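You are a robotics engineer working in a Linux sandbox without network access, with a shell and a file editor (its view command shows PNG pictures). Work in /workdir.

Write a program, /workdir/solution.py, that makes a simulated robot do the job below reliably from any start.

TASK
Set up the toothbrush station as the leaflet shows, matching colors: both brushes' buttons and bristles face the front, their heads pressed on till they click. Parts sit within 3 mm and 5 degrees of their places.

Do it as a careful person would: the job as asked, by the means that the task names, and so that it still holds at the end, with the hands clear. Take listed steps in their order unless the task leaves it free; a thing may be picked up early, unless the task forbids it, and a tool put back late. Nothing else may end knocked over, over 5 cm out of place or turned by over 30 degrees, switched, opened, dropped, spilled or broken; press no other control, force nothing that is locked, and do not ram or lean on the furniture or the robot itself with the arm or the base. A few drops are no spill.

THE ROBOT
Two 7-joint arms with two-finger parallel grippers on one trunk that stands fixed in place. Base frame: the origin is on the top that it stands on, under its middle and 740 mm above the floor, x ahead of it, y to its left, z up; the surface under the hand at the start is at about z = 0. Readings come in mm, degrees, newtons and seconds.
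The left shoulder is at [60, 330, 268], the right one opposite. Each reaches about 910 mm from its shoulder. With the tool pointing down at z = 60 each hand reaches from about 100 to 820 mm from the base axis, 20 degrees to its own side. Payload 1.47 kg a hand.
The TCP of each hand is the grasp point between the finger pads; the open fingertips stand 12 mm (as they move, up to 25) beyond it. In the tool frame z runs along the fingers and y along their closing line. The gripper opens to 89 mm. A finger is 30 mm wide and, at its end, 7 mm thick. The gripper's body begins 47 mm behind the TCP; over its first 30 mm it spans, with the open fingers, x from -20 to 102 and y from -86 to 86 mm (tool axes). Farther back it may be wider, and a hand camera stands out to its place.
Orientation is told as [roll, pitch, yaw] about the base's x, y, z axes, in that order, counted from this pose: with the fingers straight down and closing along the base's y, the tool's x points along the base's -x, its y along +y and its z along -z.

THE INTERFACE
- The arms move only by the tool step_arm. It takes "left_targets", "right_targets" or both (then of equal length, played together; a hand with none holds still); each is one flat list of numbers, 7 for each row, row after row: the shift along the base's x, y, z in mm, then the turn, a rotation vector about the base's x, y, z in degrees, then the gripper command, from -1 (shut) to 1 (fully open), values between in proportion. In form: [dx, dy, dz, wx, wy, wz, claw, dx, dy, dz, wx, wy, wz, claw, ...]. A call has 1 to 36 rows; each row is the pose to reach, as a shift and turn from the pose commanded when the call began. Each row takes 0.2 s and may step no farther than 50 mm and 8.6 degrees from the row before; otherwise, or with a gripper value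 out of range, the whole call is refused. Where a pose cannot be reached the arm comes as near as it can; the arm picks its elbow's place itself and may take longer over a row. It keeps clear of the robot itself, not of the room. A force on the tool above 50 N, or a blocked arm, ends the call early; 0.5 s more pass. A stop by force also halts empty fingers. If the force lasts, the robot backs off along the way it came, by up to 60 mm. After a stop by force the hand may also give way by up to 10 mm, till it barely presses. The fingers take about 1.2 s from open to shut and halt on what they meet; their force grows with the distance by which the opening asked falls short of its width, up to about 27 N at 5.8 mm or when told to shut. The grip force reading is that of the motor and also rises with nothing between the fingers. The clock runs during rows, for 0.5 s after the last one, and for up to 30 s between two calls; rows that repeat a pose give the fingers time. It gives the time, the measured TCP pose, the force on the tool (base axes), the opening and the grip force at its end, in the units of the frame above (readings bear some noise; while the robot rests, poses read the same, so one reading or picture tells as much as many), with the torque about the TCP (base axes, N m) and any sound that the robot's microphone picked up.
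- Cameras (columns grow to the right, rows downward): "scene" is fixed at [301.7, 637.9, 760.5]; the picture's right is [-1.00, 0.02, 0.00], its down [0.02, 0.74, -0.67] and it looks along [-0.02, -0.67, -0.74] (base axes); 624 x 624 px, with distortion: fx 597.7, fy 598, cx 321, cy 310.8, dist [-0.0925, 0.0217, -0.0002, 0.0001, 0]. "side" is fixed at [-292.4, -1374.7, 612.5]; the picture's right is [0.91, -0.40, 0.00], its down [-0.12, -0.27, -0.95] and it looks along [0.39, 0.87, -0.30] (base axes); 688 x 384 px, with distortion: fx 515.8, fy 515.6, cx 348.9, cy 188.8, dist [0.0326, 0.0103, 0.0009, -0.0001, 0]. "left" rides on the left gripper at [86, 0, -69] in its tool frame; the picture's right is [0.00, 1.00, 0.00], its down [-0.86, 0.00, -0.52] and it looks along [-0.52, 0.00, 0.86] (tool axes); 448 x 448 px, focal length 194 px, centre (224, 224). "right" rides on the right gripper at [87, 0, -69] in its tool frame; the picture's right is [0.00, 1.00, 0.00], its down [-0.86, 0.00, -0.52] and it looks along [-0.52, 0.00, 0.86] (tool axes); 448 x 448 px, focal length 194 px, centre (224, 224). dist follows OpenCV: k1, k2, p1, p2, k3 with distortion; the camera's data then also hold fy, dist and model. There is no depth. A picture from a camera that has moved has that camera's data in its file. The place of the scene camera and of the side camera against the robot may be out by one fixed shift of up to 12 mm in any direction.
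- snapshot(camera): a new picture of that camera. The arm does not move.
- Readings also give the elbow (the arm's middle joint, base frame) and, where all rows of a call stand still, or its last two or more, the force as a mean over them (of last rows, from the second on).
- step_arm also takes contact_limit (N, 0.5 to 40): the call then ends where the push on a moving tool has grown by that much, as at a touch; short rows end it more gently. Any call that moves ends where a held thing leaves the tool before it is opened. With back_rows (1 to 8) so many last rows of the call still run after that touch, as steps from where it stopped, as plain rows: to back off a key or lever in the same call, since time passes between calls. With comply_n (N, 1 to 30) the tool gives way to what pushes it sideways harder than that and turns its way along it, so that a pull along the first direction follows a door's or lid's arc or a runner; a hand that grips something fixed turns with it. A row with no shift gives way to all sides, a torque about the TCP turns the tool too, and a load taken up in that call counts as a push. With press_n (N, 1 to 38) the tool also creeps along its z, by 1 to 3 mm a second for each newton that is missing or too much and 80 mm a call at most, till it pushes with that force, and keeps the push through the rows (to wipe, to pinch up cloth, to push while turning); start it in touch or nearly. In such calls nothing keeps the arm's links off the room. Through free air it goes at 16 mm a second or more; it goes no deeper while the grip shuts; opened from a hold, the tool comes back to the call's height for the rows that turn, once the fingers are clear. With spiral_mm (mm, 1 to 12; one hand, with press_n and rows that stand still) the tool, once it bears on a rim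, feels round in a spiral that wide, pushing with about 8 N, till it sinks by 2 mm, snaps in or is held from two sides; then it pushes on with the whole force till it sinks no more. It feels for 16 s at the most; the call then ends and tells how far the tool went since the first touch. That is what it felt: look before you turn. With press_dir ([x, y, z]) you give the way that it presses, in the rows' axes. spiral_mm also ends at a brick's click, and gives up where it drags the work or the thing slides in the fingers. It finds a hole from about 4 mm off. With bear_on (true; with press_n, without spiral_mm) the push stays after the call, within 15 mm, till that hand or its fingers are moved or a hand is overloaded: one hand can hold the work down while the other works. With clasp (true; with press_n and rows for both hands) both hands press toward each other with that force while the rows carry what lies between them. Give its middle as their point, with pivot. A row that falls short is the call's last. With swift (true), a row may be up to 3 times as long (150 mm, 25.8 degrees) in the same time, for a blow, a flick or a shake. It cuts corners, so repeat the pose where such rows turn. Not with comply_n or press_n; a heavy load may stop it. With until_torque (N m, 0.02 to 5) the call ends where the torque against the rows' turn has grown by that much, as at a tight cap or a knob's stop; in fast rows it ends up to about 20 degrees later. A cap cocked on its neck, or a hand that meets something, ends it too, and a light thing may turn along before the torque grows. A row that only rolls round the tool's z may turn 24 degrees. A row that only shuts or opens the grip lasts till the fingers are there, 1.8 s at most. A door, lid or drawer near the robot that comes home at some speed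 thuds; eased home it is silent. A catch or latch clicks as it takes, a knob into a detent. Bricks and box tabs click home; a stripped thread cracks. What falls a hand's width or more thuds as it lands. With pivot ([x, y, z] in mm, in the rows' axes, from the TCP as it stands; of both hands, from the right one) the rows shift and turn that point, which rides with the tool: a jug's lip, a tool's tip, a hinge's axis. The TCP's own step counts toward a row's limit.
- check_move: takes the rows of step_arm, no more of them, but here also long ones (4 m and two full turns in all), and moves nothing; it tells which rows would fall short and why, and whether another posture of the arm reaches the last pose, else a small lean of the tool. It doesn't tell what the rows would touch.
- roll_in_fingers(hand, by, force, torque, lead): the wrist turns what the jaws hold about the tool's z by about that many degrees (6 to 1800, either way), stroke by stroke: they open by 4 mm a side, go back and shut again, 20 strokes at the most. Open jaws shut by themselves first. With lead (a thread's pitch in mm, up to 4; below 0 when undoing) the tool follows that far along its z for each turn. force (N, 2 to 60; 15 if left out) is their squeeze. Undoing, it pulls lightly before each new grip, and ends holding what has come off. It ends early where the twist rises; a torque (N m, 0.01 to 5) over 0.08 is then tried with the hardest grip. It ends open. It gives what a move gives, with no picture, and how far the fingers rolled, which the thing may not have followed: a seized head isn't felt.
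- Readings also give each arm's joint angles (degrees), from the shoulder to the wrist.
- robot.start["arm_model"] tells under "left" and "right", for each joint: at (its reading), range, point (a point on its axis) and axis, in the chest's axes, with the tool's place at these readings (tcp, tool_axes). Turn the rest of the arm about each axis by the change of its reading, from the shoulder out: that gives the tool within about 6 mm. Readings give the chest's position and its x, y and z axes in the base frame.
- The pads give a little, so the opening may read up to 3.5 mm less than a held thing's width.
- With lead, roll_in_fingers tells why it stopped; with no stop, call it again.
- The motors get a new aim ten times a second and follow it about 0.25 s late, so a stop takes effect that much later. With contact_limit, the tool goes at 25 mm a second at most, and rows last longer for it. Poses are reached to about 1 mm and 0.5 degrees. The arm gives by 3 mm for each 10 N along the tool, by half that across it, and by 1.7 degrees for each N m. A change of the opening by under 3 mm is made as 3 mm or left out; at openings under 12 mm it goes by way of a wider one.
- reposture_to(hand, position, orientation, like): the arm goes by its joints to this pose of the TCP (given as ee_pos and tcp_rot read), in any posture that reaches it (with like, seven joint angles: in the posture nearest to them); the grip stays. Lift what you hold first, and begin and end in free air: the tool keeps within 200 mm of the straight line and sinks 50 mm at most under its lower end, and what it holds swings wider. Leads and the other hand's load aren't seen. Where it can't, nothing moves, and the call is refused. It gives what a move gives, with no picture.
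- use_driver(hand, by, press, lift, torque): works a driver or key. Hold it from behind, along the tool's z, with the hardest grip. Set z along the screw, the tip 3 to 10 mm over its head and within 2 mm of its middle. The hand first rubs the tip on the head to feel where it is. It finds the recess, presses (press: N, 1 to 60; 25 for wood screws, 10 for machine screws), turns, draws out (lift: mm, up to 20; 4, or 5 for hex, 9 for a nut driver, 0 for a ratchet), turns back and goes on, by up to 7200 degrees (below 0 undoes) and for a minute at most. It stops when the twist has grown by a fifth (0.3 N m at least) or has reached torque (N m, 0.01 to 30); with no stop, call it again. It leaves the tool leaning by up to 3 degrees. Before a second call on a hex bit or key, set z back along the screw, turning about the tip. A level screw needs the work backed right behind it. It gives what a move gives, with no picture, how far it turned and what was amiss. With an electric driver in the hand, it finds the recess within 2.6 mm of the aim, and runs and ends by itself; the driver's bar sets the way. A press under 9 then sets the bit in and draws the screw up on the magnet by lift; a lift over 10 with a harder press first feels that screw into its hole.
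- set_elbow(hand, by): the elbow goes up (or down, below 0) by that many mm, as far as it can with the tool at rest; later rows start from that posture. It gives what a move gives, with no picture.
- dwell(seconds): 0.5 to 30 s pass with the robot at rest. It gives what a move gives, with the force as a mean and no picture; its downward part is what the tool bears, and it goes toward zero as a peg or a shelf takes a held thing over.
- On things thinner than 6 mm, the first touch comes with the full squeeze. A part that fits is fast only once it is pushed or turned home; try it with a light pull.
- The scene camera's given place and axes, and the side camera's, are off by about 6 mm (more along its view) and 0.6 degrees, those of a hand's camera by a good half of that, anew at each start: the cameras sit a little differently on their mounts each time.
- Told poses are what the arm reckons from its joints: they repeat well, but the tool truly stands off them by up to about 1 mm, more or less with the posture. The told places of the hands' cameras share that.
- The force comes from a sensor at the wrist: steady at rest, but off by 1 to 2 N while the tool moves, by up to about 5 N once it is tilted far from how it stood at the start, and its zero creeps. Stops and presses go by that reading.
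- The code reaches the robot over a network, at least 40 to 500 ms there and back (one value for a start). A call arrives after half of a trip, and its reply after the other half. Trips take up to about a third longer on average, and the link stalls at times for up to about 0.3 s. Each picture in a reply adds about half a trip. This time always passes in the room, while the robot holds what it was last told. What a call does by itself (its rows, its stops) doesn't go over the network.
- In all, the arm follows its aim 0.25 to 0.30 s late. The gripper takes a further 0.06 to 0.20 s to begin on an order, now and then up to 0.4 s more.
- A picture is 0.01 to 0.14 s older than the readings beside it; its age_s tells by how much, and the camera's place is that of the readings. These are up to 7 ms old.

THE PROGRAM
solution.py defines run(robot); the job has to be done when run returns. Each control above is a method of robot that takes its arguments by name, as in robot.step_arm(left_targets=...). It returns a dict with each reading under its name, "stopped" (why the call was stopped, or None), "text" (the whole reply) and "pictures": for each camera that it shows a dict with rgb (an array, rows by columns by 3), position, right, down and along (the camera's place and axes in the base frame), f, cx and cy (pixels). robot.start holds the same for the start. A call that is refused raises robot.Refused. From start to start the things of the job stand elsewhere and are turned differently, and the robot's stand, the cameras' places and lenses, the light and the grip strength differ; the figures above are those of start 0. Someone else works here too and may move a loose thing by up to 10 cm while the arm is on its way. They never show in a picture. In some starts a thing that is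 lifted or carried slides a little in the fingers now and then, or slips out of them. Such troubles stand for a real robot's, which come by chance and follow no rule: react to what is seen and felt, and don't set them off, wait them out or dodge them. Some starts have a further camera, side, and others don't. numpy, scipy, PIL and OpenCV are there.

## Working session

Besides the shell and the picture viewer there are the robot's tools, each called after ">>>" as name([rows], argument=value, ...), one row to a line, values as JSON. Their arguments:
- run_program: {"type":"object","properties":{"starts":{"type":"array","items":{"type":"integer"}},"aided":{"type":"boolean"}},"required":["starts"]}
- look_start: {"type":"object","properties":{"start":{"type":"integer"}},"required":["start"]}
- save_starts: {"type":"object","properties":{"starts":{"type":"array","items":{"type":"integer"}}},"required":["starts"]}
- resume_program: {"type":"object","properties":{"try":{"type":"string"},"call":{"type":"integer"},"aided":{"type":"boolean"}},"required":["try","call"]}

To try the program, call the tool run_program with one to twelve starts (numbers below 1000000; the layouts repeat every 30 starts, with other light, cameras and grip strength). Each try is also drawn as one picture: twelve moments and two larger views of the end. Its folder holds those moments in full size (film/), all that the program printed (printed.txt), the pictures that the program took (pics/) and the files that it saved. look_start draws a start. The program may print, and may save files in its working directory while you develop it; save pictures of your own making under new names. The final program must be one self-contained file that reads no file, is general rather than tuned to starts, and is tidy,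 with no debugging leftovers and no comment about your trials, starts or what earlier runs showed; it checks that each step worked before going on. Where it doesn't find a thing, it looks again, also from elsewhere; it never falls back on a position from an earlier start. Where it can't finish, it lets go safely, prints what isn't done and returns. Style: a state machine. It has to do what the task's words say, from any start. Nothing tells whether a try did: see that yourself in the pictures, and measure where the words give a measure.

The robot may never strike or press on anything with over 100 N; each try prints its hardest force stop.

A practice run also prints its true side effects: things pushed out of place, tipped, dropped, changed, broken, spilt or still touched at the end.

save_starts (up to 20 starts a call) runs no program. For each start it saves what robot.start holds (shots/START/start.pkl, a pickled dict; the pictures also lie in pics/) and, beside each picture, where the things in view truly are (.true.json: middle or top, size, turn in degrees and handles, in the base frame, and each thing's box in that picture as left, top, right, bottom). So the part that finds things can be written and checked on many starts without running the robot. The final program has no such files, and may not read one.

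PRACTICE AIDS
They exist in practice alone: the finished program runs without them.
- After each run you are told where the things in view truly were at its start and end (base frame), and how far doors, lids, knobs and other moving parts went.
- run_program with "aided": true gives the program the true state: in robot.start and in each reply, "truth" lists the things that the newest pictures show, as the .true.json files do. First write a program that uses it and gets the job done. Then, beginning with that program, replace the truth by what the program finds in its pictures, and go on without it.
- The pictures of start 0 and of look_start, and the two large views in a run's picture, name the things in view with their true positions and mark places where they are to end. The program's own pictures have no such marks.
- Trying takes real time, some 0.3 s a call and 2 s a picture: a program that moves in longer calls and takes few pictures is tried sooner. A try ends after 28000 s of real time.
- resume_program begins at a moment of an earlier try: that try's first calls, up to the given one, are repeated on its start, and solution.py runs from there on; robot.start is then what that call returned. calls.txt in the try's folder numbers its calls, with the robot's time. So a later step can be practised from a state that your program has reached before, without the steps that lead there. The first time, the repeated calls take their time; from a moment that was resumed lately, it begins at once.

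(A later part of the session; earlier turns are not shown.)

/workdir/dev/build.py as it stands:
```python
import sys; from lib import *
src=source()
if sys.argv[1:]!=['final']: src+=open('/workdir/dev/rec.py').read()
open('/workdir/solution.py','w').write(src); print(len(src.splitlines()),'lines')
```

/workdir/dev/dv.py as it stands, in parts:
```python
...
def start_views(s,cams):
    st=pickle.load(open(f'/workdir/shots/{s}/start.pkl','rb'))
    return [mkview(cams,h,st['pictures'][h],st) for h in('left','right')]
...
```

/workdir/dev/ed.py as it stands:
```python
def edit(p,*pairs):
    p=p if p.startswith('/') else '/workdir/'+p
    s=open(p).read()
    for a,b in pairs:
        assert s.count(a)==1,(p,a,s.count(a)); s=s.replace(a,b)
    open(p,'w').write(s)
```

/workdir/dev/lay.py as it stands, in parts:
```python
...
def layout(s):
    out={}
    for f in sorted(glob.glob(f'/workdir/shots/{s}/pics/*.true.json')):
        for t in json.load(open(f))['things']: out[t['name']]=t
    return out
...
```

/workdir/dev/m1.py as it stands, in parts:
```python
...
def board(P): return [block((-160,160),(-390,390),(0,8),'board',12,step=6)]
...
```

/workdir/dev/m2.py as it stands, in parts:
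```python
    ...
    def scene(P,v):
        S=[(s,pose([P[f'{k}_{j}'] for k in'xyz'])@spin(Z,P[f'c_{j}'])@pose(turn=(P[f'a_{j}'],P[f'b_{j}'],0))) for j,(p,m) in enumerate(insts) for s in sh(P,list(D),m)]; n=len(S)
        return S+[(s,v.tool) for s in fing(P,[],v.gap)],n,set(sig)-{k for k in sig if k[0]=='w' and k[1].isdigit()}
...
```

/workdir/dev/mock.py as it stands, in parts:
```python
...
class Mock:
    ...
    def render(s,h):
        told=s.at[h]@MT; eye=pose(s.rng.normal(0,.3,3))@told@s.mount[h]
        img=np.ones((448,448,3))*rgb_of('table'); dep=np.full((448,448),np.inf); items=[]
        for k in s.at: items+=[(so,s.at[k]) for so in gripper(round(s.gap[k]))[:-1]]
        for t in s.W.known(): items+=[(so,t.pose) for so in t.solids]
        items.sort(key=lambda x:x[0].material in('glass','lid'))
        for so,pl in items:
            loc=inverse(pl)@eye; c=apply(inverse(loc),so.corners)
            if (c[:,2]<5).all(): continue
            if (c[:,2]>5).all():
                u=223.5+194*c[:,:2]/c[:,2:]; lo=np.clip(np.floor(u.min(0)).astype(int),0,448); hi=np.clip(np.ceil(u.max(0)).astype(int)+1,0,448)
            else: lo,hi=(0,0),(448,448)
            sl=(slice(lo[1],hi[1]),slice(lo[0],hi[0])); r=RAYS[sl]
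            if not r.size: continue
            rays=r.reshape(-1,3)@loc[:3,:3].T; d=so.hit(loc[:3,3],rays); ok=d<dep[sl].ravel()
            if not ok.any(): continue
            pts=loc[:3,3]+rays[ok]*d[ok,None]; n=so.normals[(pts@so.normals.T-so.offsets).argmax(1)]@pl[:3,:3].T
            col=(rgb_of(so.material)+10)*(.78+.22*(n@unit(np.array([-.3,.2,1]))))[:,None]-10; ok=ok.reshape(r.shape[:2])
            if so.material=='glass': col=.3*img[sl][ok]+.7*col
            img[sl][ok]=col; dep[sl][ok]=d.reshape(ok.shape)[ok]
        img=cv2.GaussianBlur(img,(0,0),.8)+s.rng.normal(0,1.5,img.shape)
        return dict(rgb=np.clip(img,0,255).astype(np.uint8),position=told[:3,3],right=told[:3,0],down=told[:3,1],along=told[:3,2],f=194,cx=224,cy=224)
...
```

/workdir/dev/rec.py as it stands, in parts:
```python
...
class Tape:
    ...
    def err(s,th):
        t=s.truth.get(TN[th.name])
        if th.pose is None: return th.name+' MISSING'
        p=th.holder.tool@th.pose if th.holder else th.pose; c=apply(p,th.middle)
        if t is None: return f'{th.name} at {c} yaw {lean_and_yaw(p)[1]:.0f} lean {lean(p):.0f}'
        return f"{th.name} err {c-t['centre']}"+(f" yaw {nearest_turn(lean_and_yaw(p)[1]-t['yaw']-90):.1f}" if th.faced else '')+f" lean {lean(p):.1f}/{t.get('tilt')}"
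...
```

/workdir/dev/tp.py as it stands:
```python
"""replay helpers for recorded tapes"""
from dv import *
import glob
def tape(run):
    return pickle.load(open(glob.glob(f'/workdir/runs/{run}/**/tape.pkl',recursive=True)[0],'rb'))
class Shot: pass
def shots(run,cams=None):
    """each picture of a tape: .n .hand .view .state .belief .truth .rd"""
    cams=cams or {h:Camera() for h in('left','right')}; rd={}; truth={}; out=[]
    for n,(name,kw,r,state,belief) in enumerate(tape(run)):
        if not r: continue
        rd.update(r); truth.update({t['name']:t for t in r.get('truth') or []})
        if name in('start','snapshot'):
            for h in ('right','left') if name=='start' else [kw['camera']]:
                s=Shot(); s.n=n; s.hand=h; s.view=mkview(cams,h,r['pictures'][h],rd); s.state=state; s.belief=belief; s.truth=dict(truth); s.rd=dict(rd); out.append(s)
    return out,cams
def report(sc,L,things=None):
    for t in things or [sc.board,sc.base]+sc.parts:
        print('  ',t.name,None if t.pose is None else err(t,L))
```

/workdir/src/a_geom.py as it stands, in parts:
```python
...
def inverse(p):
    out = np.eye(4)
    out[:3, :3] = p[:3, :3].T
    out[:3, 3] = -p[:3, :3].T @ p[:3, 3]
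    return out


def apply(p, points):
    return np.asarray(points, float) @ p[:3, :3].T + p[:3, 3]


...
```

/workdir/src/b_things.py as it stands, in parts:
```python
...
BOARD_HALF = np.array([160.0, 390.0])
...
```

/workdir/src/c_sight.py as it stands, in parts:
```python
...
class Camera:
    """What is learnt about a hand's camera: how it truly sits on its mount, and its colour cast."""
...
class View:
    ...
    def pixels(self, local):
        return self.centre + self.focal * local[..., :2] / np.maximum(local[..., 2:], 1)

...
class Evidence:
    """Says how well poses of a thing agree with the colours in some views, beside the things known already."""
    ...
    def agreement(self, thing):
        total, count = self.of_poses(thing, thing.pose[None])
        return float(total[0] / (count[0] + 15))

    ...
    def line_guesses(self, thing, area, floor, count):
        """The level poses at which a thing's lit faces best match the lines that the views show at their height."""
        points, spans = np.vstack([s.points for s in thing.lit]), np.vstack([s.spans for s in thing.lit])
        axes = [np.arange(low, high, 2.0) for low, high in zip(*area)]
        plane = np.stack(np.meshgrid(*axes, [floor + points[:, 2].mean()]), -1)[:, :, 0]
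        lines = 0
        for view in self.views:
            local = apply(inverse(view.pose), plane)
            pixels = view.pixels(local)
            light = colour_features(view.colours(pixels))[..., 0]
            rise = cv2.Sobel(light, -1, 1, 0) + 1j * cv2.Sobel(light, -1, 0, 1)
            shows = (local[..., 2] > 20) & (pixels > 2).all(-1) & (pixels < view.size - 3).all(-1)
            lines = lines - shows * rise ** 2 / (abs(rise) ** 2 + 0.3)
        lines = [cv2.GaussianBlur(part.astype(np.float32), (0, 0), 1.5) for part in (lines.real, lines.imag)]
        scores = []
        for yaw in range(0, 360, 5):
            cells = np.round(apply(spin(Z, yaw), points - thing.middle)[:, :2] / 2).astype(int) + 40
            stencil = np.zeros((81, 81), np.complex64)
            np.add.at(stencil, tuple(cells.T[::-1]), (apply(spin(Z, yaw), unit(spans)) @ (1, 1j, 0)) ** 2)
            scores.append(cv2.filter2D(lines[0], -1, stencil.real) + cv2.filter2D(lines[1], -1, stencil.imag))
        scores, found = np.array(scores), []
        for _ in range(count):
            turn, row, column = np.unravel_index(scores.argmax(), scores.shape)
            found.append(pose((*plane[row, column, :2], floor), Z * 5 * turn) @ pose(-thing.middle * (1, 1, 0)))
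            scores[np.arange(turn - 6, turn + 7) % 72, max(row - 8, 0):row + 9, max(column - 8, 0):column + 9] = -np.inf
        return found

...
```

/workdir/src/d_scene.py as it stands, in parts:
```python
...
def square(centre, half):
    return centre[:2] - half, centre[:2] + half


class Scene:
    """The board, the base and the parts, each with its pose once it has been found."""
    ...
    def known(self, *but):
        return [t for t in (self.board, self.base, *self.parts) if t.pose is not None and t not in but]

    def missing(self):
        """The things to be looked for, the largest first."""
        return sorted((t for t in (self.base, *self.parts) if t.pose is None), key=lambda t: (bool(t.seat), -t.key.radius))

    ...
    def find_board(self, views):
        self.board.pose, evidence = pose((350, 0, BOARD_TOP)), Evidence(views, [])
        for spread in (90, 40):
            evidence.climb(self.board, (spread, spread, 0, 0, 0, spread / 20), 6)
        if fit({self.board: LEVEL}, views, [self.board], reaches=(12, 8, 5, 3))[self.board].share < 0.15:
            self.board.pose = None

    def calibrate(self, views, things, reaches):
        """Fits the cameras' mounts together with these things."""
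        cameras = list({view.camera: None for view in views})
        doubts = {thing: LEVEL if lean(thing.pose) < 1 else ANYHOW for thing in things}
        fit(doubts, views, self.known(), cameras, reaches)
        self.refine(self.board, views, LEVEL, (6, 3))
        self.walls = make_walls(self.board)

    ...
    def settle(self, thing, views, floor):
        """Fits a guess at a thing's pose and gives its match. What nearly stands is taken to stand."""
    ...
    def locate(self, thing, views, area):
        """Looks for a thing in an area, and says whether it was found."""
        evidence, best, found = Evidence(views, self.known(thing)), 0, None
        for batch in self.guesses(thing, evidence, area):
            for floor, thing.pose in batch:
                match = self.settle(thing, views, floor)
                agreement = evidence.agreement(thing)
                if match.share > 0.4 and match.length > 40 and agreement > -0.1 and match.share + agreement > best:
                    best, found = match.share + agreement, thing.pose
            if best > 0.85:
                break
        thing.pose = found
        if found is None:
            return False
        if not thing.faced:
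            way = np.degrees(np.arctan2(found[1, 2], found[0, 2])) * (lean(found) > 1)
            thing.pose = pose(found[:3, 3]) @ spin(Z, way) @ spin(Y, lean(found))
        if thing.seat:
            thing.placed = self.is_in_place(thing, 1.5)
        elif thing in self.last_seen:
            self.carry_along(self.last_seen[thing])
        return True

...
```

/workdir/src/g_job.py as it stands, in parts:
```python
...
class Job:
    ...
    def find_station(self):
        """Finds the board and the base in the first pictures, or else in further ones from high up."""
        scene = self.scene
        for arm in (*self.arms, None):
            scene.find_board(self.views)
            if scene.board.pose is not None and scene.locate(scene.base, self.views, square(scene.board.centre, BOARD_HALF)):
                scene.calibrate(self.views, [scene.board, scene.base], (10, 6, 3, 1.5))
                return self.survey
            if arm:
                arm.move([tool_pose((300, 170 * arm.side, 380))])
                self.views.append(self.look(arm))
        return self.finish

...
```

```bash
cd /workdir/dev; export OMP_NUM_THREADS=1; python - <<'EOF'
from ed import edit
edit('dev/mock.py',("(.78+.22*(n@unit","(.66+.34*(n@unit"))
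edit('src/c_sight.py',("axes = [np.arange(low, high, 2.0) for low, high in zip(*area)]","axes = [np.arange(low - 50, high + 50, 2.0) for low, high in zip(*area)]"))
EOF
cat > t11.py <<'EOF'
from tp import *
for run in sys.argv[1:]:
    S,cams=shots(run); L={**layout(int(run.split('start')[1])%30),**S[2].truth}
    V=[s.view for s in S if s.state in('','survey')]
    sc=Scene(); log=[]; settle=sc.settle
    def st2(th,views,floor):
        m=settle(th,views,floor); e=err(th,L); log.append('%.2f/%.2f%s'%(m.share,Evidence(views,sc.known(th)).agreement(th),'*' if np.linalg.norm(e[:3])<5 and abs(e[3])<10 else '')); return m
    sc.find_board(V[:2]); sc.locate(sc.base,V[:2],square(sc.board.centre,BOARD_HALF)); sc.calibrate(V[:2],[sc.board,sc.base],(10,6,3,1.5))
    sc.find_board(V); sc.calibrate(V,[sc.base],(10,6,3,1.5)); sc.settle=st2
    for p in sc.missing(): sc.locate(p,V,square(sc.board.centre,BOARD_HALF+(70,30))); print(p.name,log); del log[:]
    sc.calibrate(V,sc.known(sc.board),(2.5,1.5))
    # single views and pairs: true area and an empty area
    for p in sc.parts:
        keep=p.pose; out=[]
        for v in V[2:]:
            u=v.pixels(apply(inverse(v.pose),p.centre))
            if (abs(u-224)<180).all():
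                del log[:]; ok=sc.locate(p,[v],square(p.centre+(30,-30,0),140)); good=ok and np.linalg.norm(err(p,L)[:3])<6; out.append(('OK ' if good else 'WRONG ' if ok else 'none ')+' '.join(sorted(log,key=lambda x:-sum(map(float,x.strip('*').split('/'))))[:2])); p.pose=keep
        print('  single',p.name,out)
EOF
python t11.py 016_start0 > /tmp/a.txt & python t11.py 016_start9; wait; cat /tmp/a.txt
```

```text
cup ['0.96/0.60*', '0.25/-0.65']
drawer ['0.86/0.84*', '0.62/0.39', '0.34/-0.01']
pink handle ['0.90/0.32*', '0.90/0.32*']
blue handle ['0.89/0.28*', '0.89/0.28*']
cover ['0.65/0.36*', '0.04/-0.21']
sand timer ['0.81/0.19*', '0.18/0.04']
green head ['0.94/0.31*', '0.00/-0.11']
yellow head ['0.87/0.32*', '0.00/0.00']
blue head ['0.94/0.34*', '0.00/-0.11']
pink head ['0.94/0.41*', '0.00/0.00']
  single drawer ['OK 0.91/0.76* 0.76/0.34', 'OK 0.91/0.83* 0.72/0.45', 'OK 0.75/0.72* 0.48/0.38', 'OK 0.83/0.73* 0.55/0.40']
  single sand timer ['OK 0.85/0.38* 0.00/0.00', 'OK 0.76/0.21* 0.00/0.20', 'WRONG 0.64/0.20 0.72/0.08*', 'OK 0.83/0.32* 0.00/0.00']
  single green head ['OK 0.86/0.09* 0.28/0.05', 'OK 0.81/0.53* 0.76/0.53*', 'OK 0.90/0.57* 0.00/0.00', 'OK 0.86/0.08* 0.31/0.05']
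  single yellow head ['WRONG 0.36/0.07 0.47/-0.04', 'OK 0.85/0.55* 0.42/-0.01', 'OK 0.82/0.47* 0.82/0.47*', 'OK 0.83/0.19* 0.36/-0.10']
  single cover ['OK 0.59/0.24* 0.22/0.32', 'WRONG 0.41/0.43 0.41/0.42', 'OK 0.79/0.40* 0.20/-0.07', 'OK 0.69/0.46* 0.00/-0.17']
  single cup ['OK 0.90/0.27* 0.00/0.00', 'OK 0.93/0.71* 0.23/0.25', 'OK 0.90/0.56* 0.08/-0.80', 'OK 0.94/0.56* 0.00/-0.35']
  single pink handle ['OK 0.92/0.40* 0.92/0.40*', 'OK 0.90/0.33 0.88/0.24', 'OK 0.84/0.36 0.83/0.29*', 'OK 0.86/0.41 0.86/0.23']
  single blue handle ['OK 0.92/0.37* 0.90/0.33', 'OK 0.85/0.21 0.70/0.16', 'OK 0.82/0.26* 0.81/0.16', 'OK 0.89/0.28* 0.83/0.12']
  single blue head ['none 0.22/0.11 0.39/-0.10', 'OK 0.90/0.55* 0.88/0.55*', 'OK 0.90/0.46* 0.19/0.04', 'OK 0.90/0.34* 0.88/0.36*']
  single pink head ['OK 0.82/0.23* 0.81/0.24*', 'OK 0.91/0.49* 0.91/0.46*', 'OK 0.86/0.40* 0.85/0.37', 'OK 0.87/0.43* 0.48/0.11']
cup ['0.95/0.77*', '0.20/-0.75']
drawer ['0.84/0.42*', '0.64/0.23', '0.29/-0.02']
pink handle ['0.91/0.21*', '0.91/0.21*']
blue handle ['0.89/0.23*', '0.89/0.23*']
cover ['0.67/0.27*', '0.09/-0.21']
sand timer ['0.86/0.25*', '0.17/0.07']
green head ['0.92/0.33*', '0.00/0.05']
yellow head ['0.88/0.34*', '0.00/0.05']
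blue head ['0.92/0.33*', '0.22/-0.31']
pink head ['0.89/0.42*', '0.00/0.06']
  single drawer ['OK 0.90/0.37* 0.73/0.28', 'OK 0.92/0.44* 0.82/0.23', 'OK 0.91/0.37* 0.62/0.20', 'OK 0.82/0.30* 0.40/0.19']
  single sand timer ['OK 0.89/0.34* 0.00/0.00', 'none 0.05/0.10 0.00/0.14', 'OK 0.67/0.38* 0.39/0.23', 'OK 0.85/0.13* 0.00/0.00']
  single green head ['OK 0.84/0.06* 0.23/-0.04', 'OK 0.81/0.48* 0.11/0.01', 'OK 0.88/0.53* 0.88/0.52*', 'OK 0.83/0.21* 0.47/0.08']
  single yellow head ['WRONG 0.45/-0.02 0.34/0.05', 'OK 0.87/0.42* 0.86/0.41*', 'OK 0.78/0.42* 0.77/0.42*', 'OK 0.84/0.23* 0.41/0.05']
  single cover ['none 0.30/0.09 0.30/0.09', 'WRONG 0.52/0.33 0.61/0.21', 'WRONG 0.64/0.39 0.32/0.24', 'OK 0.54/0.27* 0.15/0.35']
  single cup ['OK 0.94/0.73* 0.32/-0.12', 'OK 0.91/0.60* 0.00/0.00', 'OK 0.93/0.63* 0.00/0.00']
  single pink handle ['OK 0.88/0.40 0.89/0.27', 'WRONG 0.80/0.21 0.50/0.27', 'OK 0.89/0.21 0.88/0.18', 'OK 0.77/0.08 0.80/0.04']
  single blue handle ['OK 0.91/0.35 0.93/0.21', 'WRONG 0.55/0.25 0.61/0.11', 'OK 0.83/0.14* 0.84/-0.00', 'OK 0.81/0.20 0.78/0.07']
  single blue head ['none 0.26/0.20 0.35/0.11', 'OK 0.91/0.49* 0.91/0.47*', 'OK 0.81/0.42* 0.81/0.42*', 'OK 0.86/0.34* 0.86/0.30*']
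  single pink head ['OK 0.80/0.33* 0.51/0.19', 'OK 0.82/0.44* 0.82/0.43*', 'OK 0.79/0.30* 0.77/0.31*', 'OK 0.86/0.44* 0.84/0.42']
```

```bash
cd /workdir/dev; export OMP_NUM_THREADS=1; python - <<'EOF'
from ed import edit
edit('src/d_scene.py',("self.known(thing)), 0, None","self.known(thing)), 0.75, None"),
('''                agreement = evidence.agreement(thing)
                if match.share > 0.4 and match.length > 40 and agreement > -0.1 and match.share + agreement > best:
                    best, found = match.share + agreement, thing.pose
            if best > 0.85:''','''                score = match.share + evidence.agreement(thing)
                if match.share > 0.42 and match.length > 40 and score > best:
                    best, found = score, thing.pose
            if best > 0.9:'''))
EOF
python - <<'EOF'
from dv import *
for s in range(30):
    cams={h:Camera() for h in('left','right')}; V=start_views(s,cams); sc=Scene(); L=layout(s); log=[]; settle=sc.settle
    def st2(th,views,floor):
        m=settle(th,views,floor); e=err(th,L); log.append('%.2f/%.2f%s'%(m.share,Evidence(views,sc.known(th)).agreement(th),'*' if np.linalg.norm(e[:3])<12 and abs(e[3])<10 else '')); return m
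    sc.settle=st2; sc.find_board(V); print(s,sc.board.pose is not None and sc.locate(sc.base,V,square(sc.board.centre,BOARD_HALF)),log,end='; ')
EOF
python build.py; (python mock.py "range(0,30)" > /tmp/mock_a.txt 2>&1 &)
```

```text
0 True ['0.82/0.43*', '0.81/0.45*']; 1 True ['0.85/0.52*', '0.85/0.52*']; 2 True ['0.81/0.40*', '0.81/0.40*']; 3 True ['0.82/0.41*', '0.07/0.39']; 4 True ['0.81/0.49*', '0.79/0.50*']; 5 True ['0.80/0.41*', '0.80/0.41*']; 6 True ['0.80/0.49*', '0.80/0.49*']; 7 True ['0.90/0.41*', '0.90/0.41*']; 8 True ['0.64/0.29*', '0.58/0.29*']; 9 True ['0.48/0.45*', '0.46/0.44*']; 10 True ['0.77/0.27*', '0.78/0.26*']; 11 True ['0.83/0.47*', '0.82/0.47*']; 12 True ['0.83/0.44*', '0.28/0.30*']; 13 True ['0.87/0.50*', '0.87/0.50*']; 14 True ['0.80/0.34*', '0.80/0.34*']; 15 True ['0.86/0.51*', '0.77/0.50*']; 16 True ['0.86/0.48*', '0.86/0.48*']; 17 True ['0.82/0.45*', '0.83/0.46*']; 18 True ['0.84/0.40*', '0.32/0.28*']; 19 True ['0.88/0.52*', '0.88/0.52*']; 20 True ['0.86/0.48*', '0.84/0.48*']; 21 True ['0.82/0.42*', '0.82/0.42*']; 22 False ['0.41/0.38*', '0.40/0.37*']; 23 True ['0.79/0.39*', '0.79/0.39*']; 24 True ['0.79/0.40*', '0.79/0.40*']; 25 True ['0.78/0.48*', '0.78/0.48*']; 26 False ['0.38/0.42', '0.38/0.43']; 27 True ['0.76/0.42*', '0.76/0.42*']; 28 True ['0.73/0.29*', '0.21/0.31*']; 29 False ['0.40/0.31*', '0.36/0.30*']; 1789 lines
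```

```bash
cd /workdir/dev; export OMP_NUM_THREADS=1; python - <<'EOF'
from ed import edit
edit('src/g_job.py',('''            if scene.board.pose is not None and scene.locate(scene.base, self.views, square(scene.board.centre, BOARD_HALF)):
''','''            if scene.board.pose is not None and any(scene.locate(scene.base, views, square(scene.board.centre, BOARD_HALF))
                                                    for views in (self.views, *([view] for view in self.views))):
'''))
EOF
python - <<'EOF'
from dv import *
for s in (8,9,22,26,29):
    cams={h:Camera() for h in('left','right')}; V=start_views(s,cams); sc=Scene(); L=layout(s); sc.find_board(V)
    ok=any(sc.locate(sc.base,v,square(sc.board.centre,BOARD_HALF)) for v in (V,V[:1],V[1:])); e=err(sc.base,L); sc.calibrate(V,[sc.board,sc.base],(10,6,3,1.5)); print(s,ok,e,err(sc.base,L))
EOF
python build.py
```

```text
8 True [ 1.1  2.1  0.4 -0.2  0.1] [ 2.1  0.4  0.2 -0.2  0.1]
9 True [-1.7 10.4 -0.2 -0.   0.5] [-3.7  1.9 -0.2 -0.2  0.4]
22 True [ 0.2  6.2 -1.4 -0.2  0.2] [ 1.   5.7 -1.4 -0.1  0.3]
26 True [ 0.7 -1.5 -1.   0.   0.1] [-1.2 -1.6 -0.9 -0.3  0.6]
29 True [-3.6 -2.3  2.6  0.   0.6] [-3.3 -0.9  2.5 -0.   0.3]
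1790 lines
```

>>> run_program(starts=[9,0], aided=true)

```text
start 9: the program ran to its end; ended at 429 s after 230 calls; force stops 0; side effects: none; picture: runs/017_start9/film.png
truly, at the start (base frame, mm): blue toothbrush handle middle [428.0, 340.0, 91.0], turned -70.0 degrees; pink toothbrush handle middle [428.0, 260.0, 91.0], turned -115.0 degrees; green brush head middle [356.0, -130.0, 48.0], turned -90.0 degrees; yellow brush head middle [276.0, -130.0, 48.0], turned -90.0 degrees; brush head cover middle [435.0, -128.0, 64.0], turned 100.0 degrees; upturned gargle cup middle [215.0, 349.0, 48.0], turned -37.0 degrees; sand timer middle [359.0, 241.0, 48.0], turned -108.0 degrees; drip drawer middle [252.0, 235.0, 18.0], turned -90.0 degrees; blue brush head middle [276.0, -199.0, 48.0], turned -110.0 degrees; pink brush head middle [356.0, -201.0, 48.0], turned -65.0 degrees; toothbrush station base middle [398.0, 70.0, 34.0], turned -90.0 degrees; toothbrush board middle [358.0, 70.0, 11.0], turned -90.0 degrees; toothbrush station leaflet middle [641.0, 63.0, 133.0], turned -92.0 degrees; lavender guest soap middle [417.0, 530.0, 19.0], turned -86.0 degrees; lavender guest soap middle [483.0, 530.0, 19.0], turned -93.0 degrees
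truly, at the end (base frame, mm): blue toothbrush handle middle [380.0, 100.0, 117.0], turned -86.0 degrees; pink toothbrush handle middle [380.0, 40.0, 118.0], turned -86.0 degrees; green brush head middle [396.0, -9.0, 82.0], turned -93.0 degrees; yellow brush head middle [396.0, -34.0, 82.0], turned -90.0 degrees; brush head cover middle [399.0, -21.0, 90.0], turned 100.0 degrees; upturned gargle cup middle [398.0, 162.0, 75.0], turned -37.0 degrees; sand timer middle [428.0, 70.0, 75.0], turned -168.0 degrees; drip drawer middle [371.0, 71.0, 23.0], turned -90.0 degrees; blue brush head middle [378.0, 100.0, 220.0], turned -89.0 degrees; pink brush head middle [378.0, 40.0, 220.0], turned -88.0 degrees; blue guest towel middle [349.0, -452.0, 22.0], its own corners [[425.0, -549.0, 3.0], [329.0, -486.0, 3.0], [217.0, -489.0, 35.0], [402.0, -304.0, 12.0]], 30% lying open; lavender guest soap middle [417.0, 530.0, 19.0], turned -86.0 degrees; lavender guest soap middle [483.0, 530.0, 19.0], turned -93.0 degrees; bamboo drain grid middle [450.0, 628.0, 19.0], turned -2.0 degrees
pink head err [ 1.3 -0.6 -1.9] yaw -2.2 lean 0.6/0 | base err [ 0.5 -0.1  0.2] yaw -0.1 lean 0.1/0
      #223 l rows 4 lim 6 at [379.0, 39.7, 261.3] [0.0, 0.0, 0.0] miss [-0.4 -0.5  2.1] F [0.1, 0.7, 2.4] gap 11.1 elb 566 J7 -138  
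      #224 l rows 4 lim 6 at [379.2, 40.0, 261.5] [-0.1, 0.0, 0.0] miss [-0.2 -0.1 17.3] F [0.3, 0.2, 0.8] gap 11.1 elb 566 J7 -138 stopped in row 3 (left hand): the force on the tool changed by as much as was asked; the c 
  420   747 INSERT    0.0s pink head err [ 0.9 -0.1 -2. ] yaw -2.1 lean 0.3/0 | base err [ 0.5 -0.1  0.2] yaw -0.1 lean 0.1/0 | out -2.7
  420   747 PRESS     0.0s pink head err [ 0.9 -0.1 -2. ] yaw -2.1 lean 0.3/0 | base err [ 0.5 -0.1  0.2] yaw -0.1 lean 0.1/0 | out -2.7
      #225 l rows 1 lim None at [379.2, 40.1, 261.3] [-0.2, 0.4, 0.0] miss [-0.2 -0.1 -0.2] F [-0.1, 0.4, -0.2] gap 24.8 elb 566 J7 -138  
      #226 l rows 5 lim None at [379.1, 40.2, 333.4] [-0.2, 0.4, 0.0] miss [-0.6 -0.  -0.1] F [-0.1, 0.4, -0.1] gap 24.8 elb 566 J7 -138  
  423   750 RELEASE   0.0s 
      #227 picture left 
  423   751 VERIFY    0.2s pink head err [-0.1 -0.1  0.8] yaw -0.3 lean 0.6/0 | base err [ 0.5 -0.1  0.2] yaw -0.1 lean 0.1/0 | off [0.1 0.3 0.6 1.8] placed True
        fits base:0.67/302 pink head:0.86/112 pink head:0.86/108
  423   751 CHOOSE    0.0s 
      #228 l rows 9 lim None at [228.5, 69.9, 249.7] [0.3, -24.8, 9.8] miss [-0.  -0.  -0.3] F [-0.3, 0.3, 0.5] gap 24.8 elb 521 J7 -101  
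      #229 picture left 
  425   754 INSPECT   0.1s 
        board err [ 0.3  0.8 -7.3] yaw 0.1 lean 0.1/0
        base err [ 0.5 -0.1  0.2] yaw -0.1 lean 0.1/0
        drawer err [ 1.2 -1.1 -0.4] yaw -0.4 lean 0.2/0
        sand timer err [ 0.9 -0.6 -0.1] lean 0.2/0
        green head err [ 0.5 -0.9  0.2] yaw 0.7 lean 0.1/0
        yellow head err [ 0.8 -0.3  0.3] yaw 0.4 lean 0.8/0
        cover err [ 0.  -0.9  0. ] lean 0.1/0
        cup err [0.5 0.2 0.3] lean 0.5/0
        pink handle err [-0.3  0.  -0.2] yaw -4.1 lean 0.2/0
        blue handle err [-0.6 -0.3  0.8] yaw -5.0 lean 0.3/0
        blue head err [-0.3  0.3  0.6] yaw 0.3 lean 0.6/0
        pink head err [-0.1 -0.1  0.8] yaw -0.3 lean 0.6/0
        mounts [[-2.94, -0.58, 11.62, -0.33, -0.01, -0.02], [0.72, -0.06, 2.88, -0.11, 0.28, -0.02]]
        fits base:0.89/323
      #230 l rows 15 lim None at [329.3, 470.1, 379.4] [0.1, -0.2, 49.6] miss [-0.7  0.1 -0.6] F [-0.3, 0.3, -0.1] gap 24.8 elb 510 J7 -131  
The toothbrush station is set up.
  429   758 FINISH    0.0s

start 0: the program ran to its end; ended at 320 s after 133 calls; force stops 0; side effects: none; picture: runs/017_start0/film.png
truly, at the start (base frame, mm): blue toothbrush handle middle [378.0, 240.0, 91.0], turned -70.0 degrees; pink toothbrush handle middle [378.0, 160.0, 91.0], turned -115.0 degrees; green brush head middle [306.0, -230.0, 48.0], turned -90.0 degrees; yellow brush head middle [226.0, -230.0, 48.0], turned -90.0 degrees; brush head cover middle [414.0, -267.0, 64.0], turned 28.0 degrees; upturned gargle cup middle [231.0, 343.0, 48.0], turned 135.0 degrees; sand timer middle [444.0, 287.0, 48.0], turned 100.0 degrees; drip drawer middle [138.0, 132.0, 17.0], turned 140.0 degrees; blue brush head middle [226.0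, -299.0, 49.0], turned -110.0 degrees; pink brush head middle [306.0, -301.0, 49.0], turned -65.0 degrees; toothbrush station base middle [348.0, -30.0, 34.0], turned -90.0 degrees; toothbrush station leaflet middle [590.0, -49.0, 133.0], turned -90.0 degrees; toothbrush board middle [308.0, -30.0, 11.0], turned -90.0 degrees
truly, at the end (base frame, mm): blue toothbrush handle middle [378.0, 240.0, 91.0], turned -70.0 degrees; pink toothbrush handle middle [378.0, 160.0, 91.0], turned -115.0 degrees; green brush head middle [348.0, -110.0, 82.0], turned -90.0 degrees; yellow brush head middle [246.0, -74.0, 15.0], turned -38.0 degrees; brush head cover middle [415.0, -267.0, 64.0], turned 28.0 degrees; upturned gargle cup middle [231.0, 343.0, 48.0], turned 135.0 degrees; sand timer middle [380.0, -30.0, 75.0], turned 26.0 degrees; drip drawer middle [322.0, -29.0, 22.0], turned -91.0 degrees; blue brush head middle [227.0, -299.0, 49.0], turned -110.0 degrees; pink brush head middle [307.0, -301.0, 49.0], turned -65.0 degrees; lavender guest soap middle [367.0, 430.0, 19.0], turned -86.0 degrees; blue guest towel middle [299.0, -552.0, 22.0], its own corners [[375.0, -650.0, 3.0], [279.0, -586.0, 3.0], [167.0, -589.0, 35.0], [352.0, -404.0, 12.0]], 30% lying open; lavender guest soap middle [433.0, 430.0, 19.0], turned -93.0 degrees; china soap dish middle [525.0, 480.0, 18.0], turned -90.0 degrees; soap board middle [513.0, 480.0, 4.0], turned -90.0 degrees
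   cover err [-0.7 -0.5 -1.8] lean 0.3/0
        cup err [ 0.7  0.7 -1.1] lean 0.1/0
        pink handle err [ 0.3  0.5 -0.8] yaw -0.6 lean 0.2/0
        blue handle err [ 0.7  0.4 -1. ] yaw -1.2 lean 0.2/0
        blue head err [-1.3 -0.4 -2.2] yaw -0.8 lean 0.2/0
        pink head err [-1.1 -0.1 -2.3] yaw -1.2 lean 0.2/0
        mounts [[-2.65, -2.23, -2.64, -0.15, 0.19, 0.13], [0.49, -0.37, -8.62, -0.09, -0.11, -0.33]]
        fits yellow head:0.40/21 yellow head:0.21/15 yellow head:0.37/30 yellow head:0.32/22 yellow head:0.93/432 yellow head:0.93/431 yellow head:0.51/416 yellow head:0.51/418 yellow head:0.35/14 yellow head:0.26/4
      FORGET yellow head
  294   598 CHOOSE    2.7s 
      #127 r rows 25 lim None at [234.3, -46.0, 225.3] [0.0, -0.1, -20.0] miss [ 0.1 -0.3  0.3] F [-0.2, -0.3, -0.1] gap 18.9 elb 494 J7 -69  
      #128 picture right 
      #129 r rows 15 lim None at [274.0, -5.5, 225.0] [-0.1, -0.1, -89.8] miss [-0.2  0.2  0. ] F [0.0, -0.4, -0.1] gap 18.9 elb 546 J7 -15  
      #130 picture right 
      #131 r rows 16 lim None at [313.7, -45.5, 225.0] [-0.1, 0.3, -170.0] miss [-0.5  0.2  0. ] F [-0.1, -0.2, -0.2] gap 18.9 elb 552 J7 53  
      #132 picture right 
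  313   618 FIND      1.0s 
        board err [-0.6 -0.  -7.5] yaw -0.1 lean 0.1/0
        base err [ 0.6  0.2 -1. ] yaw -0.6 lean 0.2/0
        drawer err [ 1.5 -0.1 -0.7] yaw -0.2 lean 2.1/0
        sand timer err [ 0.6 -0.3 -1.4] lean 0.2/0
        green head err [ 1.1  0.3 -1.3] yaw 0.4 lean 0.2/0
        yellow head err [-0.   1.6  0.2] yaw -92.9 lean 91.5/91
        cover err [-0.7 -0.5 -1.8] lean 0.3/0
        cup err [ 0.7  0.7 -1.1] lean 0.1/0
        pink handle err [ 0.3  0.5 -0.8] yaw -0.6 lean 0.2/0
        blue handle err [ 0.7  0.4 -1. ] yaw -1.2 lean 0.2/0
        blue head err [-1.3 -0.4 -2.2] yaw -0.8 lean 0.2/0
        pink head err [-1.1 -0.1 -2.3] yaw -1.2 lean 0.2/0
        mounts [[-2.65, -2.23, -2.64, -0.15, 0.19, 0.13], [0.49, -0.37, -8.62, -0.09, -0.11, -0.33]]
        fits yellow head:0.47/29 yellow head:0.30/27 yellow head:0.26/16 yellow head:0.22/15 yellow head:0.91/434 yellow head:0.90/435 yellow head:0.47/414 yellow head:0.47/370 yellow head:0.09/1 yellow head:0.14/2
  313   618 CHOOSE    0.0s 
      #133 r rows 21 lim None at [329.7, -470.2, 380.0] [-0.1, 0.2, -50.2] miss [-0.3 -0.2  0. ] F [-0.1, -0.5, -0.3] gap 18.9 elb 342 J7 -85  
Not in place: yellow head, cover, cup, pink handle, blue handle, blue head, pink head
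  320   624 FINISH    0.0s
```

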